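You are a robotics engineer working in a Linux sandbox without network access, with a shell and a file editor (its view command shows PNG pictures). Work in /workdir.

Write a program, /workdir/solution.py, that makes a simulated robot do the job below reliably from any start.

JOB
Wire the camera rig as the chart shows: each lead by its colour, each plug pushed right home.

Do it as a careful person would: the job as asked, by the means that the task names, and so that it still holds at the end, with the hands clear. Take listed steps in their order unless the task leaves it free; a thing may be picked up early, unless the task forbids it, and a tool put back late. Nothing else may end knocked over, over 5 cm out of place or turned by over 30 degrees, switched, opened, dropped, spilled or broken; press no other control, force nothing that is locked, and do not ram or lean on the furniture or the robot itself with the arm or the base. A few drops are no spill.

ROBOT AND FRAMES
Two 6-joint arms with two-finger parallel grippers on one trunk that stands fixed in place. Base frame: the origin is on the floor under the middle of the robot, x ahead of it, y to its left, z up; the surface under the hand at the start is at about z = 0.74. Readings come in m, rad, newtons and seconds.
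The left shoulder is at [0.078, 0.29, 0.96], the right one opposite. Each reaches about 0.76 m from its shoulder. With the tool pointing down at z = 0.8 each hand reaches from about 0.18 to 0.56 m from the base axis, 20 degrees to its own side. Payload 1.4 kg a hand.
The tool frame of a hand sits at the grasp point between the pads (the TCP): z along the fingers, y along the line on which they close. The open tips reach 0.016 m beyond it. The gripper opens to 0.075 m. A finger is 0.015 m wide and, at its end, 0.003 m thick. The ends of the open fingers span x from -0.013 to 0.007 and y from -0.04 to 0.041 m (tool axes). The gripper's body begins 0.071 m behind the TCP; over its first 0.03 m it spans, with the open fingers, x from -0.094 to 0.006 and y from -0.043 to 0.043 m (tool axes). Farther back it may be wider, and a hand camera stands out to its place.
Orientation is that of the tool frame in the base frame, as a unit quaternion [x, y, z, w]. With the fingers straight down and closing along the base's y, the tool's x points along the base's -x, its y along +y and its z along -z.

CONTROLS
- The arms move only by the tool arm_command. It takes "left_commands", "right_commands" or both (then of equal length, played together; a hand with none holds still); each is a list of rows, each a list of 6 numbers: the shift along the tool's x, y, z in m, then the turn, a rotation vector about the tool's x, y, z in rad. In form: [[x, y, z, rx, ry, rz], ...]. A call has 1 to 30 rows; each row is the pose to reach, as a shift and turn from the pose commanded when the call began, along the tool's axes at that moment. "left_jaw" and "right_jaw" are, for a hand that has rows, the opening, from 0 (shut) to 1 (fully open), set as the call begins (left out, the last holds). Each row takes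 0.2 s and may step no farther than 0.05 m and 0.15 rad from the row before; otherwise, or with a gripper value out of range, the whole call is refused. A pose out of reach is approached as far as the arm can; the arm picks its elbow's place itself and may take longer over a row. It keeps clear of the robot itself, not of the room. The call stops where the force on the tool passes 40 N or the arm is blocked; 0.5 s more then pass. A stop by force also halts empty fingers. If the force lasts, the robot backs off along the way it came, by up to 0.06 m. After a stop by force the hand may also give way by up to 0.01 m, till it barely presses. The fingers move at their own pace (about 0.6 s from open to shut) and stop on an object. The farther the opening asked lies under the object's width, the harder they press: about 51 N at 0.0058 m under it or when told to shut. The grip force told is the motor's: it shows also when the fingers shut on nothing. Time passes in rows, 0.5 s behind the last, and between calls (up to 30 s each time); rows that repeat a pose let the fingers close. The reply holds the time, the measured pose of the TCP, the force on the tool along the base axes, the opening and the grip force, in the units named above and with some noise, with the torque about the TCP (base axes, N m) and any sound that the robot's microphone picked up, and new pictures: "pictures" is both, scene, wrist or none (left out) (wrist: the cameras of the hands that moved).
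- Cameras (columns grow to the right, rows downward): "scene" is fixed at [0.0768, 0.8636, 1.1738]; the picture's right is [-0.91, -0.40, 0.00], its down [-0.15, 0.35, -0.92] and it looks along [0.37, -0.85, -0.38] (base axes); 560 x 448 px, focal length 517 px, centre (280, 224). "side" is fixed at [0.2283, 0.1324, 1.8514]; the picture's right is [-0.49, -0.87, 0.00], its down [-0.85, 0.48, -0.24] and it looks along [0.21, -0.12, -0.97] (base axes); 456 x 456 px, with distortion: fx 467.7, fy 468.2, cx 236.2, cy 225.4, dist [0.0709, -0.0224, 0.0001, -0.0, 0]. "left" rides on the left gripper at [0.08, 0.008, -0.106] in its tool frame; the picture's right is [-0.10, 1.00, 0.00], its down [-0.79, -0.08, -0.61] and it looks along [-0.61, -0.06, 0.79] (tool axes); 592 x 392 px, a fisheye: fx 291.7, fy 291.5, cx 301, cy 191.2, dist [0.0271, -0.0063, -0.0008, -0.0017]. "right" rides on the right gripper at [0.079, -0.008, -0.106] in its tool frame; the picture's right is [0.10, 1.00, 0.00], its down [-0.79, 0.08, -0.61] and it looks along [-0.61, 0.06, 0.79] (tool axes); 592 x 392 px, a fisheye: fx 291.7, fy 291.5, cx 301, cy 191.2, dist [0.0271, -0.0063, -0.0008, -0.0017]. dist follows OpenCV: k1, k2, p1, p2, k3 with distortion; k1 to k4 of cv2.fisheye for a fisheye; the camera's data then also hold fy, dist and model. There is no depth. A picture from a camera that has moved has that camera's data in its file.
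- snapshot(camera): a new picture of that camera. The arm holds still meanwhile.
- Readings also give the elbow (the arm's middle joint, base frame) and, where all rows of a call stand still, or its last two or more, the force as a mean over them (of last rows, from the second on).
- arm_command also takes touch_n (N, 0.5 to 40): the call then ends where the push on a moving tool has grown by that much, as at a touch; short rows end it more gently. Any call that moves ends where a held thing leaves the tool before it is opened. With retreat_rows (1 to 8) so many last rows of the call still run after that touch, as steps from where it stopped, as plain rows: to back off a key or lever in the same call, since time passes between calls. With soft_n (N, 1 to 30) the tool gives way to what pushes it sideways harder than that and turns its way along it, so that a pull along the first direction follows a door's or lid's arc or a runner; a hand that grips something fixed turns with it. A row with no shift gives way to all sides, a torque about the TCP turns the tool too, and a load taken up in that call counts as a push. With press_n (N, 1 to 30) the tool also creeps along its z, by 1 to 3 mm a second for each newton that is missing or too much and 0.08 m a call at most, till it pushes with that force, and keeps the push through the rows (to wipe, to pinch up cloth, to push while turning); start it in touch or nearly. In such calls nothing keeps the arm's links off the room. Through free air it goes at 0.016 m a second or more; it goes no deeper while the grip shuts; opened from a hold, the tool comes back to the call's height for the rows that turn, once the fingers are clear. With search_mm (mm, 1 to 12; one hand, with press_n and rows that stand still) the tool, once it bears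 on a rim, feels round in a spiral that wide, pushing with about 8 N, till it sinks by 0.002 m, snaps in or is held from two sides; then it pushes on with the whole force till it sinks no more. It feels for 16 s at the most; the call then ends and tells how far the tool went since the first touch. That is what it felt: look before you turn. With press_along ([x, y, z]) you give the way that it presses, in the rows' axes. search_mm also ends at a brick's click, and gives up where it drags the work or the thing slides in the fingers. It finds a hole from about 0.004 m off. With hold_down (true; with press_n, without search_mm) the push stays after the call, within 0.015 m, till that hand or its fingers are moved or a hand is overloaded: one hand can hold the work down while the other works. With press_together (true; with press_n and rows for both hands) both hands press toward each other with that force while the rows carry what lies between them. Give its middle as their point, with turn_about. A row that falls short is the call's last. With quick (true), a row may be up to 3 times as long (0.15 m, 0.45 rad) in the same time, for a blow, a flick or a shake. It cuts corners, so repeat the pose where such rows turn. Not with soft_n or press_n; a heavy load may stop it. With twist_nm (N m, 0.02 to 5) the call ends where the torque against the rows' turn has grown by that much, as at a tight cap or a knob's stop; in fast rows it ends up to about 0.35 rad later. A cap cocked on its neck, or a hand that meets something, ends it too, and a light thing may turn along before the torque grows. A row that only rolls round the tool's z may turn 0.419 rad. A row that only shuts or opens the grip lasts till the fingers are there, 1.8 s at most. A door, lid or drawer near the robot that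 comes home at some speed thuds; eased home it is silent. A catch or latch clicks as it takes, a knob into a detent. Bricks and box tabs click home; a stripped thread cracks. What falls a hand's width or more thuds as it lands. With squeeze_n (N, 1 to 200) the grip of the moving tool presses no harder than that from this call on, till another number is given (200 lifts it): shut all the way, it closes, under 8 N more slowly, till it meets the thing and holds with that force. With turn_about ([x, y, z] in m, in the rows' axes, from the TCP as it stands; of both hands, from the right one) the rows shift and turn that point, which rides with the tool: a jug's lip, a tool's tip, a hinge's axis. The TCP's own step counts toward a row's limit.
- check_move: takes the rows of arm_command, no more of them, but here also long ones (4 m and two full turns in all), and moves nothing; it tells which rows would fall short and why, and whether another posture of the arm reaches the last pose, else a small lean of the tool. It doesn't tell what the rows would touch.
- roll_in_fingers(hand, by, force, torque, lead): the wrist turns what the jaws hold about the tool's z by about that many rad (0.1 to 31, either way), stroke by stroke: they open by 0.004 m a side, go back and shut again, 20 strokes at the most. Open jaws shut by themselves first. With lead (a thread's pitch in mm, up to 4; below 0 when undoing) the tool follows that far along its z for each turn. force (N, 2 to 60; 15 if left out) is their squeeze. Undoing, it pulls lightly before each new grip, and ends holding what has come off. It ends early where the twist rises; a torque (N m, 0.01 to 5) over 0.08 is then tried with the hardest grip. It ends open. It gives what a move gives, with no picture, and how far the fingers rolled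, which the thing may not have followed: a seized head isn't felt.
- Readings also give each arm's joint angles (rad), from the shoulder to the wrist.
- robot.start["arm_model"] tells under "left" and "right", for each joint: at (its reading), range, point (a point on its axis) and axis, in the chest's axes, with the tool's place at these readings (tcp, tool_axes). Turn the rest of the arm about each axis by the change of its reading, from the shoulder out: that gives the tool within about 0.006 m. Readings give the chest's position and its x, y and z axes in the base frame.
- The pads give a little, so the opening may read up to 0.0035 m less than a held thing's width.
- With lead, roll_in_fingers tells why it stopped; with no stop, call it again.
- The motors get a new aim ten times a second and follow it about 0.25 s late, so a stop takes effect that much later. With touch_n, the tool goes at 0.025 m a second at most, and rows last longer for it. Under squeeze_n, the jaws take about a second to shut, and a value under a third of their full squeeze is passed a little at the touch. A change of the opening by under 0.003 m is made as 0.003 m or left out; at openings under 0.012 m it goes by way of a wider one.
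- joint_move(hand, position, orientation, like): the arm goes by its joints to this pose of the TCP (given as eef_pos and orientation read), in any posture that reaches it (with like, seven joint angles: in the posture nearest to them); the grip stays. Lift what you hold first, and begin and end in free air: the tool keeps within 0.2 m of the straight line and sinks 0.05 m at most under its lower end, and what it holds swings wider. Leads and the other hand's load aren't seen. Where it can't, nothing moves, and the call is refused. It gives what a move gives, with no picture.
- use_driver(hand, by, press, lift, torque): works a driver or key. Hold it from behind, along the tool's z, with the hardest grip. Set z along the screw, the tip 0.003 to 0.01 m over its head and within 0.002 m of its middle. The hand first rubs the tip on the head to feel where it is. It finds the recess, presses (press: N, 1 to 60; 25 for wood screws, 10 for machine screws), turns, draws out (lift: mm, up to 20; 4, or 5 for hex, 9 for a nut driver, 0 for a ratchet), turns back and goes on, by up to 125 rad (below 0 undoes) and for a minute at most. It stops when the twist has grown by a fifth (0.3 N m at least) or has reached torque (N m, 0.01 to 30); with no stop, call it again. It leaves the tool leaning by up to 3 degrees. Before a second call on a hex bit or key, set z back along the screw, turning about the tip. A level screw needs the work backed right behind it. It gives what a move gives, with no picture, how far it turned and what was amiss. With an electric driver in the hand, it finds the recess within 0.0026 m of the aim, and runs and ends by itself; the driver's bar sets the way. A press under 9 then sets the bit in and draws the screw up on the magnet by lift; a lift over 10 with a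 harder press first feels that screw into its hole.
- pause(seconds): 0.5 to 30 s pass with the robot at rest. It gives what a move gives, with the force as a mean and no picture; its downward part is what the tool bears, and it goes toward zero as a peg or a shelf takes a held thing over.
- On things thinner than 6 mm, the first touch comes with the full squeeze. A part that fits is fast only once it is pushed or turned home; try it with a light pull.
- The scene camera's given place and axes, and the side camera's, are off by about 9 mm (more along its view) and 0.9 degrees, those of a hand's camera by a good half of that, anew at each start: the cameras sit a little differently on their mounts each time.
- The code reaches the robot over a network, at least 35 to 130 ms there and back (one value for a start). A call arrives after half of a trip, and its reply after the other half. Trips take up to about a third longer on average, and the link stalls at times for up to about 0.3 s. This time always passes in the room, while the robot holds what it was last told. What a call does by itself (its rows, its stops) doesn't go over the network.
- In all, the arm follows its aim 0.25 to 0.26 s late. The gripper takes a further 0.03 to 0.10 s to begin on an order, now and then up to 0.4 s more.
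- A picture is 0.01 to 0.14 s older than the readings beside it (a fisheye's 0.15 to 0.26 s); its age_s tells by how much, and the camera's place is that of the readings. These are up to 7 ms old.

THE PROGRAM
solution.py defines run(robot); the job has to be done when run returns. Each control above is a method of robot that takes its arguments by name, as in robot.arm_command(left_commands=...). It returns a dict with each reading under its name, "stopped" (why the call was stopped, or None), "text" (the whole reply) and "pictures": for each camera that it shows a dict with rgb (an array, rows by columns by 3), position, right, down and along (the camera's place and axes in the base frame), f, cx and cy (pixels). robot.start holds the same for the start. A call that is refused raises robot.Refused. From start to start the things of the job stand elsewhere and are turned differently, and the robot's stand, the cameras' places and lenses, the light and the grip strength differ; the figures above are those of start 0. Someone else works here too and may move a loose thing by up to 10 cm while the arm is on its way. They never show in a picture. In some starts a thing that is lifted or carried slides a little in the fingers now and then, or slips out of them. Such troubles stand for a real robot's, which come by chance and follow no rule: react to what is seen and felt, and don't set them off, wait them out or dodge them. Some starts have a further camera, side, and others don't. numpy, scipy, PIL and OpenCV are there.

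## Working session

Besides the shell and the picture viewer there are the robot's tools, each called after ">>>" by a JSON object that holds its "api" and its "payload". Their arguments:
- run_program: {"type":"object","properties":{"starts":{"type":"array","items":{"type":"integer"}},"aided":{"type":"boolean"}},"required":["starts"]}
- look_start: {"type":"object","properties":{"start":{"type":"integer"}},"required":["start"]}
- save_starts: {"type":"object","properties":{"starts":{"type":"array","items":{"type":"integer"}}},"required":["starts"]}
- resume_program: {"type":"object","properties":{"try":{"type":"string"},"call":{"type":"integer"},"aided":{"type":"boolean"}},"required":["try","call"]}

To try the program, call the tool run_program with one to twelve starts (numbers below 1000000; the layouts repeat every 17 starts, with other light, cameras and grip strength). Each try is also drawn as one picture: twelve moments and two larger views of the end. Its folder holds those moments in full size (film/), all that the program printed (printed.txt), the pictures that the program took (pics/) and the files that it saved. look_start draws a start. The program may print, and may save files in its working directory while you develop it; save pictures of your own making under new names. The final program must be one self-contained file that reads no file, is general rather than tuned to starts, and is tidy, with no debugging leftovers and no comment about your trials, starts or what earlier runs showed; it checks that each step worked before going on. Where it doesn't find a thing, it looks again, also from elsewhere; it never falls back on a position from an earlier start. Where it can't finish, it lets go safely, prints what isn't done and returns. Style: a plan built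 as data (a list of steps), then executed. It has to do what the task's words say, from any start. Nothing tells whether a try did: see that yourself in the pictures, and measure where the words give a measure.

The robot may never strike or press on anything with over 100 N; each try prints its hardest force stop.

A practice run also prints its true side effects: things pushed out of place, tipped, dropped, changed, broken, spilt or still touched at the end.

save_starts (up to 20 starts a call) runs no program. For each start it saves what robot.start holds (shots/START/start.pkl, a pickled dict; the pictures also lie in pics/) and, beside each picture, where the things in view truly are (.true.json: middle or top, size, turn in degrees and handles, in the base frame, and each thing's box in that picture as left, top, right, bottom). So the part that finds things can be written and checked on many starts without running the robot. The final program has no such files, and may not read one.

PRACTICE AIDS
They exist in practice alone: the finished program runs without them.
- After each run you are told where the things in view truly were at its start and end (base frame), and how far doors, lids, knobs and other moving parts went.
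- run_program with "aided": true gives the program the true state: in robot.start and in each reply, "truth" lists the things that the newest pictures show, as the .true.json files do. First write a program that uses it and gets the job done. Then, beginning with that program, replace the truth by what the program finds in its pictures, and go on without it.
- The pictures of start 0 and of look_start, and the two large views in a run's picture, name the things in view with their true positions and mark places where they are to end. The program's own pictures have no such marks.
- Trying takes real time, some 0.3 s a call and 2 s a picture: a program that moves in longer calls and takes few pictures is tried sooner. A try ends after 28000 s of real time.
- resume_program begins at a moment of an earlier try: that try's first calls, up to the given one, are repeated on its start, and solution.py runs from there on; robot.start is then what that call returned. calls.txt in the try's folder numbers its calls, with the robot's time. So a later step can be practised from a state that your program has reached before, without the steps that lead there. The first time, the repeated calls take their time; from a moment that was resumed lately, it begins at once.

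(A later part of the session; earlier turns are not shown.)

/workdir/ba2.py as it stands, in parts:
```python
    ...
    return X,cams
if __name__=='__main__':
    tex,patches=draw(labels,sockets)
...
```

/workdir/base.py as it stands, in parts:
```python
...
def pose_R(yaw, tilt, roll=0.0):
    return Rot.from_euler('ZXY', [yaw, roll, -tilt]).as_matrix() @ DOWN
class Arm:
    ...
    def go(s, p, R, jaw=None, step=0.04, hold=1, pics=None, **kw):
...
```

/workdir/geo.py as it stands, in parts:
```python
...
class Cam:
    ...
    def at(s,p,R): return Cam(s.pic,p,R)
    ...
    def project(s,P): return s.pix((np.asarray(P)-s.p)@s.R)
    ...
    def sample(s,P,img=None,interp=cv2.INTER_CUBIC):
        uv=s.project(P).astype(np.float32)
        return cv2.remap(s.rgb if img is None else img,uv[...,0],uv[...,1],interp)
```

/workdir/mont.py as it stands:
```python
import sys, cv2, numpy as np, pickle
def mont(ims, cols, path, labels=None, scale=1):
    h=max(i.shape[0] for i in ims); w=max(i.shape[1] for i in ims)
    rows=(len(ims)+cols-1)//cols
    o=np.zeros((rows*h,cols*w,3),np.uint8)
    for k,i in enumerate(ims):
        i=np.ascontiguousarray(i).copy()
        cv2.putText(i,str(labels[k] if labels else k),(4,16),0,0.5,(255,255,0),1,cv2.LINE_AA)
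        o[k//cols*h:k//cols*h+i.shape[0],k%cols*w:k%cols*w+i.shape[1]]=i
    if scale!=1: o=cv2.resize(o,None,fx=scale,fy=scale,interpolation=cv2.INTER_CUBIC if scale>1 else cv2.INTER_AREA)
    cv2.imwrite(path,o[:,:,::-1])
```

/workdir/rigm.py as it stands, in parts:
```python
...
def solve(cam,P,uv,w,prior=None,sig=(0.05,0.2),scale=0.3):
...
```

```bash
cd /workdir; cat > an4.py <<'E'
from geo import *
from mont import mont
import json
np.set_printoptions(suppress=True,linewidth=200,precision=2)
can=np.full((900,1500,3),255,np.uint8); ims=[]
for s in range(17):
    d=pickle.load(open(f'shots/{s}/start.pkl','rb'))
    for n in ('left','right'):
        c=Cam(d['pictures'][n])
        X,Y=np.meshgrid(np.arange(.5,.25,-.001),np.arange(.5,-.45,-.001),indexing='ij')
        top=c.sample(np.stack([X,Y,0*X+.745],-1),interp=cv2.INTER_LINEAR).astype(float)
        px=top.reshape(-1,3); ok=(px[:,2]>1.3*px[:,0])&(px[:,2]>40); t=np.median(px[ok],0)
        print(s,n,t,np.log(t/t[1]))
        ims.append(c.rgb[:200,:])
mont(ims[::2][:12]+ims[1::2][:12],3,'v/a.png')
E
python3 an4.py
```

```text
0 left [ 67.  96. 112.] [-0.36  0.    0.15]
0 right [ 67.  94. 112.] [-0.34  0.    0.18]
1 left [ 71.  96. 113.] [-0.3   0.    0.16]
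1 right [ 60.  87. 102.] [-0.37  0.    0.16]
2 left [ 60.  87. 106.] [-0.37  0.    0.2 ]
2 right [ 59.  87. 110.] [-0.39  0.    0.23]
3 left [ 82. 119. 143.] [-0.37  0.    0.18]
3 right [ 61.  93. 115.] [-0.42  0.    0.21]
4 left [ 74. 107. 131.] [-0.37  0.    0.2 ]
4 right [ 57.  88. 109.] [-0.43  0.    0.21]
5 left [106. 144. 164.] [-0.31  0.    0.13]
5 right [ 75. 102. 119.] [-0.31  0.    0.15]
6 left [ 92. 122. 141.] [-0.28  0.    0.14]
6 right [ 73. 100. 117.] [-0.31  0.    0.16]
7 left [ 84. 126. 164.] [-0.41  0.    0.26]
7 right [ 69. 105. 140.] [-0.42  0.    0.29]
8 left [ 67.  96. 116.] [-0.36  0.    0.19]
8 right [ 60.  85. 103.] [-0.35  0.    0.19]
9 left [ 69.  96. 115.] [-0.33  0.    0.18]
9 right [46. 68. 84.] [-0.39  0.    0.21]
10 left [56. 80. 99.] [-0.36  0.    0.21]
10 right [52. 76. 96.] [-0.38  0.    0.23]
11 left [ 80. 119. 146.] [-0.4  0.   0.2]
11 right [ 93. 135. 163.] [-0.37  0.    0.19]
12 left [ 57.  87. 115.] [-0.42  0.    0.28]
12 right [ 59.  86. 109.] [-0.38  0.    0.24]
13 left [ 57.  85. 106.] [-0.4   0.    0.22]
13 right [44. 66. 84.] [-0.41  0.    0.24]
14 left [ 61.  91. 116.] [-0.4   0.    0.24]
14 right [50. 75. 98.] [-0.41  0.    0.27]
15 left [ 82. 115. 137.] [-0.34  0.    0.18]
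15 right [ 70.  99. 118.] [-0.35  0.    0.18]
16 left [ 83. 120. 146.] [-0.37  0.    0.2 ]
16 right [ 66.  92. 106.] [-0.33  0.    0.14]
```

View /workdir/v/a.png

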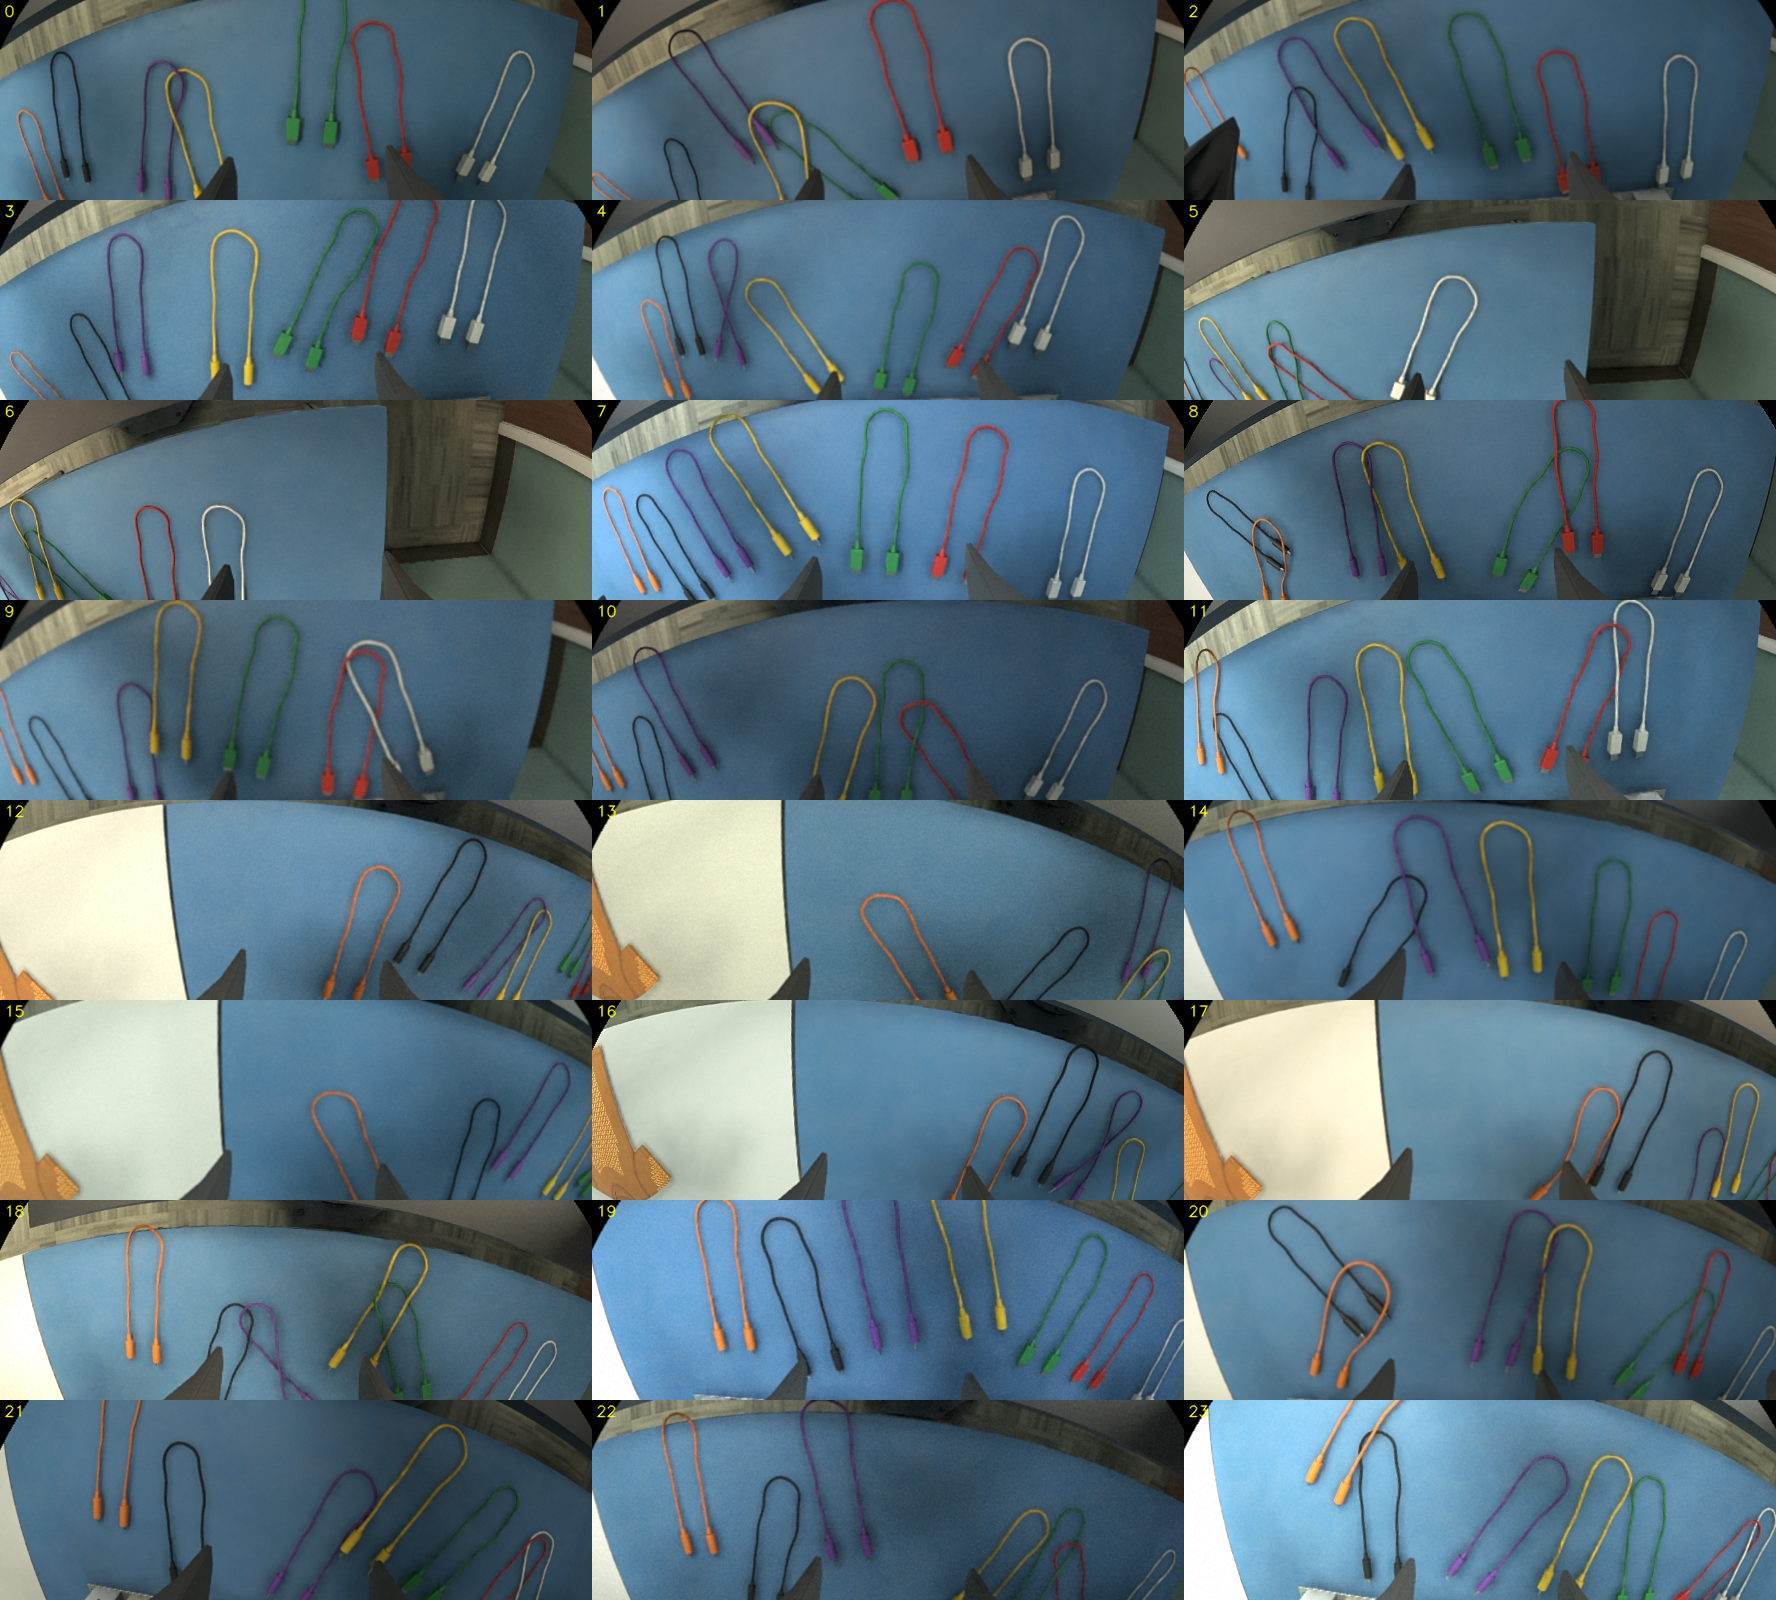

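```bash
cd /workdir; cat > solution.py <<'E'
import sys; sys.path.insert(0,'/workdir')
from base import *
def run(robot):
    log=[]
    L=Arm(robot,'left',log); Rr=Arm(robot,'right',log)
    d=np.radians
    for A,s in ((L,1),(Rr,-1)):
        A.go([0.33,0.345*s,0.9],pose_R(0,d(0)))
        for j in (1,0.75,0.5,0.25,0.1):
            A.go([0.33,0.345 if s>0 else -0.42,0.80],pose_R(0,d(0)),jaw=j,pics='wrist',hold=6)
        A.go([0.36,0.3*s,0.86],pose_R(0,d(15)),jaw=1)
    # side view of the left fingers from the right camera
    L.go([0.42,0.06,0.80],pose_R(0,d(25)),jaw=0.2)
    Rr.go([0.40,-0.10,0.84],pose_R(d(60),d(15)))
    Rr.go([0.40,-0.08,0.80],pose_R(d(70),d(25)),pics='both',hold=2)
    Rr.go([0.40,-0.07,0.79],pose_R(d(60),d(35)),pics='both',hold=2)
    Rr.go([0.36,-0.3,0.86],pose_R(0,d(15)))
    for A,pl in ((L,[(0.471,0.445),(0.445,0.27),(0.385,0.16),(0.484,0.027)]),(Rr,[(0.45,-0.095),(0.40,-0.24),(0.48,-0.33)])):
        for x,y in pl:
            for yaw,tilt,dx in ((-40,15,0.0),(0,25,0.005),(40,15,0.0),(0,0,0.0)):
                if x+dx>0.47 and yaw: dx-=0.015
                A.go([x+dx-0.02*(tilt==0),y,0.785],pose_R(d(yaw),d(tilt)),jaw=1 if yaw==0 else 0.8,pics='wrist',hold=2)
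        A.go([0.36,0.3*(1 if A is L else -1),0.86],pose_R(0,d(15)),jaw=1)
    pickle.dump((robot.start,log),open('log.pkl','wb'))
E
```

```text
(no output)
```

>>> {"api": "run_program", "payload": {"starts": [0], "aided": true}}

```text
start 0: the program ran to its end; ended at 107 s after 49 calls; force stops 0; side effects: none; picture: runs/004_start0/film.png
truly, at the start (base frame, m): white lead middle [0.351, 0.457, 0.743]; white plug middle [0.471, 0.445, 0.747], turned -108.0 degrees; white plug middle [0.456, 0.397, 0.747], turned -108.0 degrees; red lead middle [0.331, 0.251, 0.743]; red plug middle [0.441, 0.293, 0.746], turned -80.0 degrees; red plug middle [0.45, 0.244, 0.746], turned -80.0 degrees; green lead middle [0.268, 0.178, 0.743]; green plug middle [0.388, 0.183, 0.746], turned -98.0 degrees; green plug middle [0.379, 0.135, 0.746], turned -101.0 degrees; yellow lead middle [0.364, 0.003, 0.744]; yellow plug middle [0.484, 0.027, 0.746], turned -90.0 degrees; yellow plug middle [0.481, -0.022, 0.746], turned -91.0 degrees; purple lead middle [0.342, -0.048, 0.744]; purple plug middle [0.461, -0.072, 0.746], turned -108.0 degrees; purple plug middle [0.441, -0.117, 0.746], turned -114.0 degrees; black lead middle [0.289, -0.21, 0.743]
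truly, at the end (base frame, m): white lead middle [0.351, 0.457, 0.743]; white plug middle [0.471, 0.445, 0.747], turned -108.0 degrees; white plug middle [0.456, 0.397, 0.747], turned -108.0 degrees; red lead middle [0.331, 0.251, 0.743]; red plug middle [0.441, 0.293, 0.746], turned -80.0 degrees; red plug middle [0.45, 0.244, 0.746], turned -80.0 degrees; green lead middle [0.268, 0.178, 0.743]; green plug middle [0.388, 0.183, 0.746], turned -98.0 degrees; green plug middle [0.379, 0.135, 0.746], turned -101.0 degrees; yellow lead middle [0.364, 0.003, 0.744]; yellow plug middle [0.484, 0.027, 0.746], turned -90.0 degrees; yellow plug middle [0.481, -0.022, 0.746], turned -91.0 degrees; purple lead middle [0.342, -0.048, 0.744]; purple plug middle [0.461, -0.072, 0.746], turned -108.0 degrees; purple plug middle [0.441, -0.117, 0.746], turned -114.0 degrees; black lead middle [0.289, -0.21, 0.743]
5] err mm [-1.2 -1.4  1.5] deg [-0.26 -0.36 -0.45] F [-0.9, 1.0, -0.2] w 0.06 None t 65.1 real 1.7
left cmd [0.365 0.16  0.785] err mm [-0.2 -0.1  1.7] deg [ 0.   -0.46  0.23] F [-0.9, 0.4, 0.8] w 0.075 None t 67.3 real 1.7
left cmd [0.469 0.027 0.785] err mm [0.6 0.6 4.8] deg [-0.2  -0.55  0.63] F [-0.8, 2.2, -0.1] w 0.06 None t 69.5 real 1.7
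left cmd [0.489 0.027 0.785] err mm [-1.9  2.  -5.8] deg [ 0.32  0.76 -0.4 ] F [0.4, -1.1, -1.5] w 0.075 None t 71.8 real 1.7
left cmd [0.469 0.027 0.785] err mm [ 0.3 -1.7  4.4] deg [-0.14 -0.31 -0.54] F [-1.4, -0.2, 0.3] w 0.06 None t 74.0 real 1.7
left cmd [0.464 0.027 0.785] err mm [-0.7 -1.3  5.1] deg [-0.34 -0.92  0.11] F [-3.4, 1.3, 0.2] w 0.075 None t 76.2 real 1.7
left cmd [0.36 0.3  0.86] err mm [ 1.2  2.1 -1.5] deg [0.34 0.41 0.04] F [0.8, 0.7, -0.2] w 0.075 None t 78.6 real 1.0
right cmd [ 0.45  -0.095  0.785] err mm [0.5 0.7 3.5] deg [ 0.54 -0.59  0.45] F [-1.7, -0.5, 0.2] w 0.06 None t 80.8 real 1.6
right cmd [ 0.455 -0.095  0.785] err mm [-0.8 -1.8 -4.7] deg [-0.4   0.51 -0.32] F [1.2, 1.4, -0.2] w 0.075 None t 83.1 real 1.6
right cmd [ 0.45  -0.095  0.785] err mm [0.1 0.6 2.8] deg [-0.08 -0.91 -0.33] F [-1.1, -0.8, 0.0] w 0.06 None t 85.3 real 1.6
right cmd [ 0.43  -0.095  0.785] err mm [-0.3  2.3  3.3] deg [ 0.34 -0.46  0.46] F [-1.2, 0.9, 0.3] w 0.075 None t 87.5 real 1.6
right cmd [ 0.4   -0.24   0.785] err mm [-1.4  1.5 -2.8] deg [0.04 0.7  0.37] F [1.4, 0.5, -0.2] w 0.06 None t 89.7 real 1.8
right cmd [ 0.405 -0.24   0.785] err mm [-1.5 -0.9 -2.8] deg [-0.17  0.63 -0.27] F [0.4, 0.7, -0.5] w 0.075 None t 92.0 real 1.7
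right cmd [ 0.4   -0.24   0.785] err mm [ 0.3 -0.5  1.2] deg [-0.19 -0.21 -0.43] F [-0.1, -0.6, 0.6] w 0.06 None t 94.2 real 1.7
right cmd [ 0.38  -0.24   0.785] err mm [0.2 2.3 1.4] deg [ 0.57 -0.69  0.69] F [-1.1, -0.2, -0.1] w 0.075 None t 96.4 real 1.7
right cmd [ 0.465 -0.33   0.785] err mm [-0.8  1.4  2.8] deg [ 0.47 -0.07  0.55] F [0.2, 0.2, 0.5] w 0.06 None t 98.6 real 1.7
right cmd [ 0.485 -0.33   0.785] err mm [-1.3  0.1 -4.8] deg [-0.42  0.76 -0.21] F [1.6, 0.0, -0.8] w 0.075 None t 100.9 real 1.7
right cmd [ 0.465 -0.33   0.785] err mm [ 0.1 -1.3  3. ] deg [-0.55 -0.6  -0.35] F [-1.4, -0.1, 0.5] w 0.06 None t 103.1 real 1.7
right cmd [ 0.46  -0.33   0.785] err mm [0.7 1.2 2.3] deg [ 0.11 -0.69  0.23] F [-2.1, 0.2, 1.2] w 0.075 None t 105.3 real 1.7
right cmd [ 0.36 -0.3   0.86] err mm [-3.5 -0.2 -0.9] deg [0.   0.52 0.  ] F [0.5, 0.8, -0.9] w 0.075 None t 107.0 real 0.7
```

```bash
cd /workdir; python3 - <<'E'
from geo import *
from mont import mont
st,log=pickle.load(open('runs/004_start0/log.pkl','rb'))
P=[(n,r['pictures'][n]['rgb'],r) for n,p,R,r in log if r.get('pictures')]
up=lambda i,s=2:cv2.resize(i,None,fx=s,fy=s,interpolation=cv2.INTER_CUBIC)
ims=[up(np.rot90(P[k][1],2)[70:290,120:440],2.7) for k in (0,2,4,5,10,11)]
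mont(ims,2,'v/a.png')
print([p[2][p[0]+'_gripper_width'] for p in P[:10]])
E
```

```text
[0.075, 0.0561, 0.0381, 0.0189, 0.0081, 0.075, 0.0561, 0.0381, 0.0189, 0.0081]
```

View /workdir/v/a.png

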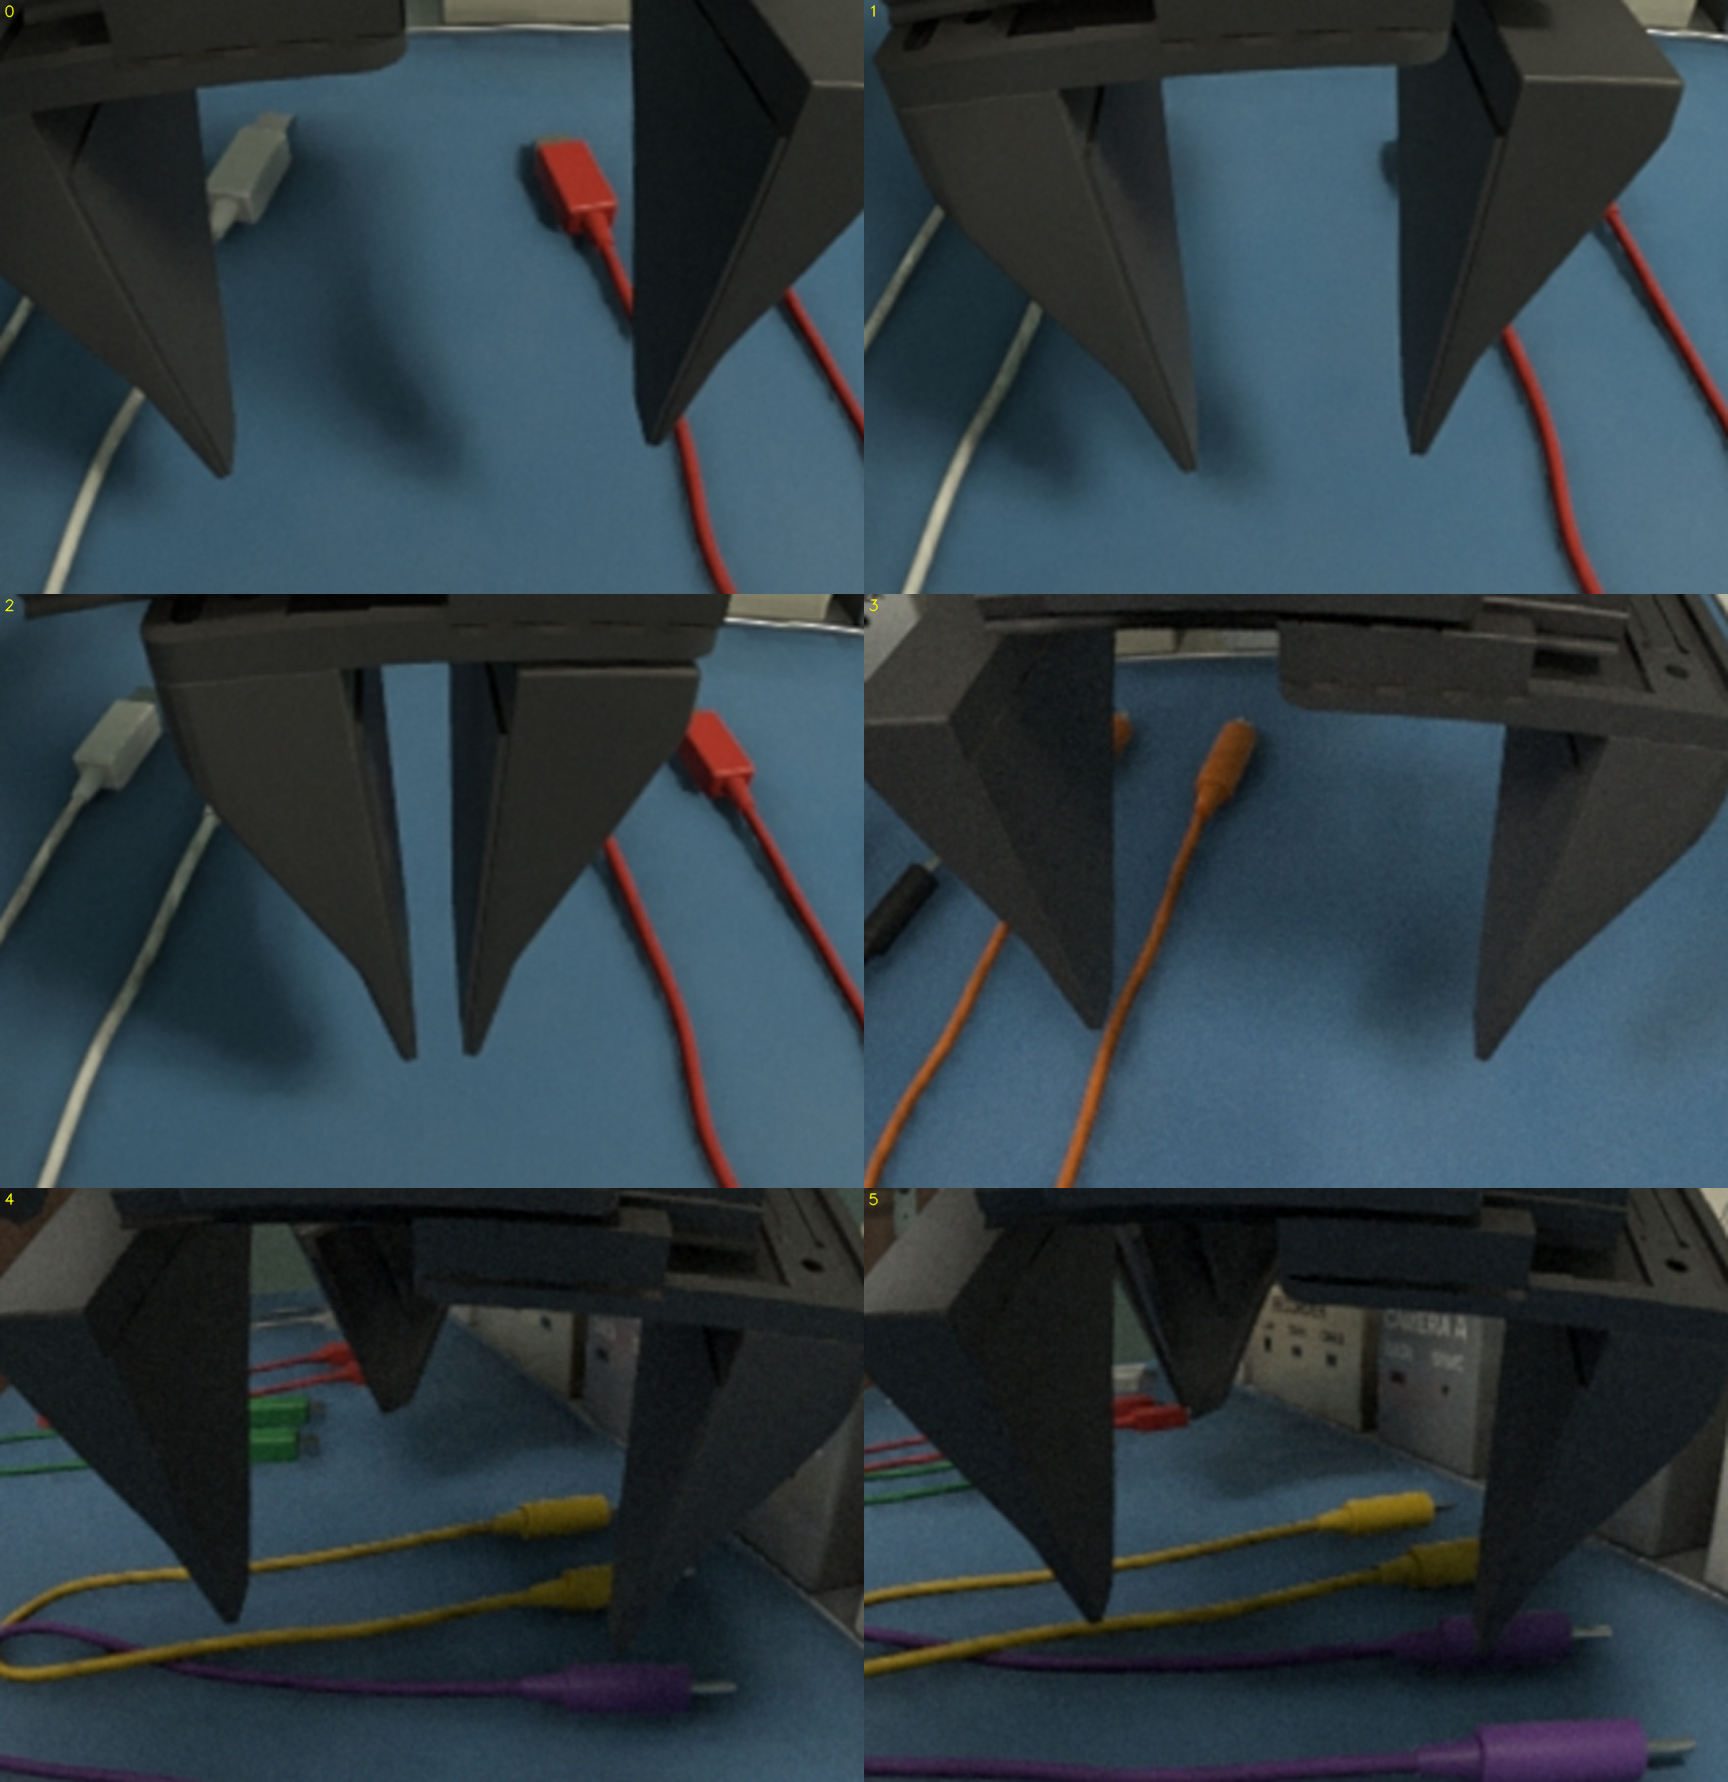

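```bash
cd /workdir; cat > fing.py <<'E'
from geo import *
from scipy.ndimage import gaussian_filter1d
from scipy.optimize import least_squares
from mont import mont
np.set_printoptions(suppress=True,linewidth=200,precision=2)
def nominal(side):
    s=1 if side=='left' else -1
    R=np.array([[-0.0965*s,0.995,0.001],[-0.7875,-0.077*s,-0.6115],[-0.6085,-0.060*s,0.791]]).T
    u,_,vt=np.linalg.svd(R)
    return np.array([0.0795,0.0078*s,-0.107]),u@vt
def edges(img,uv,n,reach):
    t=np.arange(-reach-2,reach+2.01,0.25); tang=n[:,::-1]*[1,-1]
    prof=0
    for k in (-1,0,1):
        g=(uv[:,None]+t[None,:,None]*n[:,None]+k*tang[:,None]).astype(np.float32)
        prof=prof+cv2.remap(img,g[...,0],g[...,1],cv2.INTER_CUBIC)/3
    d=gaussian_filter1d(prof,2.5,axis=1,order=1)*4
    i=d[:,8:-8].argmax(1)+8; r=np.arange(len(uv))
    a,b,c=d[r,i-1],d[r,i],d[r,i+1]
    off=t[i]+0.25*np.clip(0.5*(a-c)/np.minimum(a+c-2*b,-1e-6),-1,1)
    return off,np.where((i>8)&(i<len(t)-9),b,0)
def outline(V,w):
    # V: C,B,A,D,E,F,G
    P=[];T=[]
    for s in (1,-1):
        W=(V+[0,w/2,0])*[1,s,1]
        for (a,b),k in zip(zip(W[:-1],W[1:]),(8,8,1,3,4,8)):
            for f in (np.arange(k)+1)/(k+1):
                P.append(a+(b-a)*f); T.append((b-a)/np.linalg.norm(b-a)*s)
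    return np.array(P),np.array(T)
V0=np.array([[6,26,-45],[6,9,-8],[6,2.5,16],[6,0,16],[-6,0,16],[-15,0,-2],[-45,0,-30]])/1000
def measure(c,V,w,reach):
    P,T=outline(V,w); uv=c.project(P); t=c.project(P+1e-4*T)-uv; t/=np.linalg.norm(t,axis=1)[:,None]
    n=t[:,::-1]*[-1,1]
    off,st=edges(c.rgb[...,2].astype(np.float32),uv,n,reach)
    return uv+off[:,None]*n,n,st
def fit(c,V,w,rot=0.008):
    p0,R0=c.p,c.R; x=np.zeros(6)
    for reach in (16,10,5,3,2):
        m,n,st=measure(c,V,w,reach); P,_=outline(V,w); ok=st>3
        f=lambda x:np.r_[((c.at(p0+x[:3],Rot.from_rotvec(x[3:]).as_matrix()@R0).project(P)-m)*n).sum(1)[ok]/0.2,x[:3]/0.005,x[3:]/rot]
        r=least_squares(f,x,loss='cauchy',f_scale=max(1.5,reach/2),x_scale=0.001); x=r.x
        c=c.at(p0+x[:3],Rot.from_rotvec(x[3:]).as_matrix()@R0)
    return c,x,r.fun[:-6]*0.2
if __name__=='__main__':
    st,log=pickle.load(open('runs/004_start0/log.pkl','rb'))
    D=[(n,n,r['pictures'][n],r[n+'_gripper_width']) for n,p,R,r in log if r.get('pictures')][:10]
    for s in range(1,17):
        d=pickle.load(open(f'shots/{s}/start.pkl','rb'))
        for n in ('left','right'): D.append((n+str(s),n,d['pictures'][n],0.075))
    V=V0.copy(); X={}
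    for key,n,pic,w in D:
        if key not in X: X[key]=fit(Cam(pic,*nominal(n)),V,w)[1]
    keys=list(X)
    def cam(n,pic,x):
        p,R=nominal(n); return Cam(pic,p+x[:3],Rot.from_rotvec(x[3:]).as_matrix()@R)
    for reach in (6,4,3,2,2):
        M=[measure(cam(n,pic,X[key]),V,w,reach) for key,n,pic,w in D]
        def f(z):
            V=V0+z[:21].reshape(7,3); e=[]
            for (key,n,pic,w),(m,nn,s_) in zip(D,M):
                k=keys.index(key); e.append(((cam(n,pic,z[21+6*k:27+6*k]).project(outline(V,w)[0])-m)*nn).sum(1)[s_>4]/0.2)
            return np.concatenate(e)
        z=np.r_[(V-V0).ravel(),np.ravel([X[k] for k in keys])]
        pv=np.full((7,3),0.003); pv[3:,1]=0.0003; pv[:4,0]=0.001
        S=1/np.r_[pv.ravel(),np.tile([.003]*3+[.005]*3,len(keys))]
        for it in range(3):
            e=f(z); J=np.stack([(f(z+d)-e)/1e-6 for d in np.eye(len(z))*1e-6],1); w=1/(1+(e/reach)**2)**2
            z=z-np.linalg.solve(J.T@(w[:,None]*J)+np.diag(S**2),J.T@(w*e)+S**2*z)
        V=V0+z[:21].reshape(7,3); X={k:z[21+6*i:27+6*i] for i,k in enumerate(keys)}
        print(np.median(abs(e))*.2,(abs(e)<2).mean())
    print(V*1000)
    A=np.array([X[k] for k in keys])*([1000]*3+[57.3]*3); print(A[:6],A.mean(0),A.std(0))
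    pickle.dump((V,X),open('fing.pkl','wb'))
    ims=[]
    for key,n,pic,w in [D[i] for i in (0,4,5,12,17,22)]:
        c=cam(n,pic,X[key]); im=cv2.resize(c.rgb,None,fx=3,fy=3,interpolation=cv2.INTER_CUBIC)
        for u in c.project(outline(V,w)[0])*3+1: cv2.circle(im,(round(u[0]),round(u[1])),1,(255,0,0),-1)
        ims.append(np.rot90(im[400:850,450:1400],2))
    mont(ims,2,'v/a.png')
E
time python3 fing.py
```

```text
0.13921390904280717 0.7607920792079208
0.10439522062076789 0.8931020572811618
0.10283358007547405 0.9194139194139194
0.09475246830632454 0.9314616019818331
0.09500439448112676 0.9380639868744873
[[  6.52  21.49 -46.26]
 [  6.32   7.54 -12.34]
 [  6.18   2.63  15.73]
 [  5.51   0.14  14.99]
 [ -4.42  -0.05  14.52]
 [-17.59   0.11   0.7 ]
 [-40.29   1.62 -24.79]]
[[ -4.49  -4.94   0.11   0.08   0.05  -0.51]
 [  4.37  -6.56 -12.05   0.05  -0.09   0.72]
 [  3.51   0.02  -1.32  -0.37  -0.44   0.22]
 [ -1.73   1.69   8.39  -0.47  -0.14   0.1 ]
 [ -2.75  -2.38   6.04   0.03  -0.51  -0.17]
 [ -4.44   2.22   1.9    0.18   0.34  -0.12]] [-0.25 -0.25  0.01 -0.2  -0.   -0.03] [3.6  2.97 6.04 0.28 0.27 0.3 ]
real	1m20.216s
user	1m21.237s
sys	0m0.139s
```

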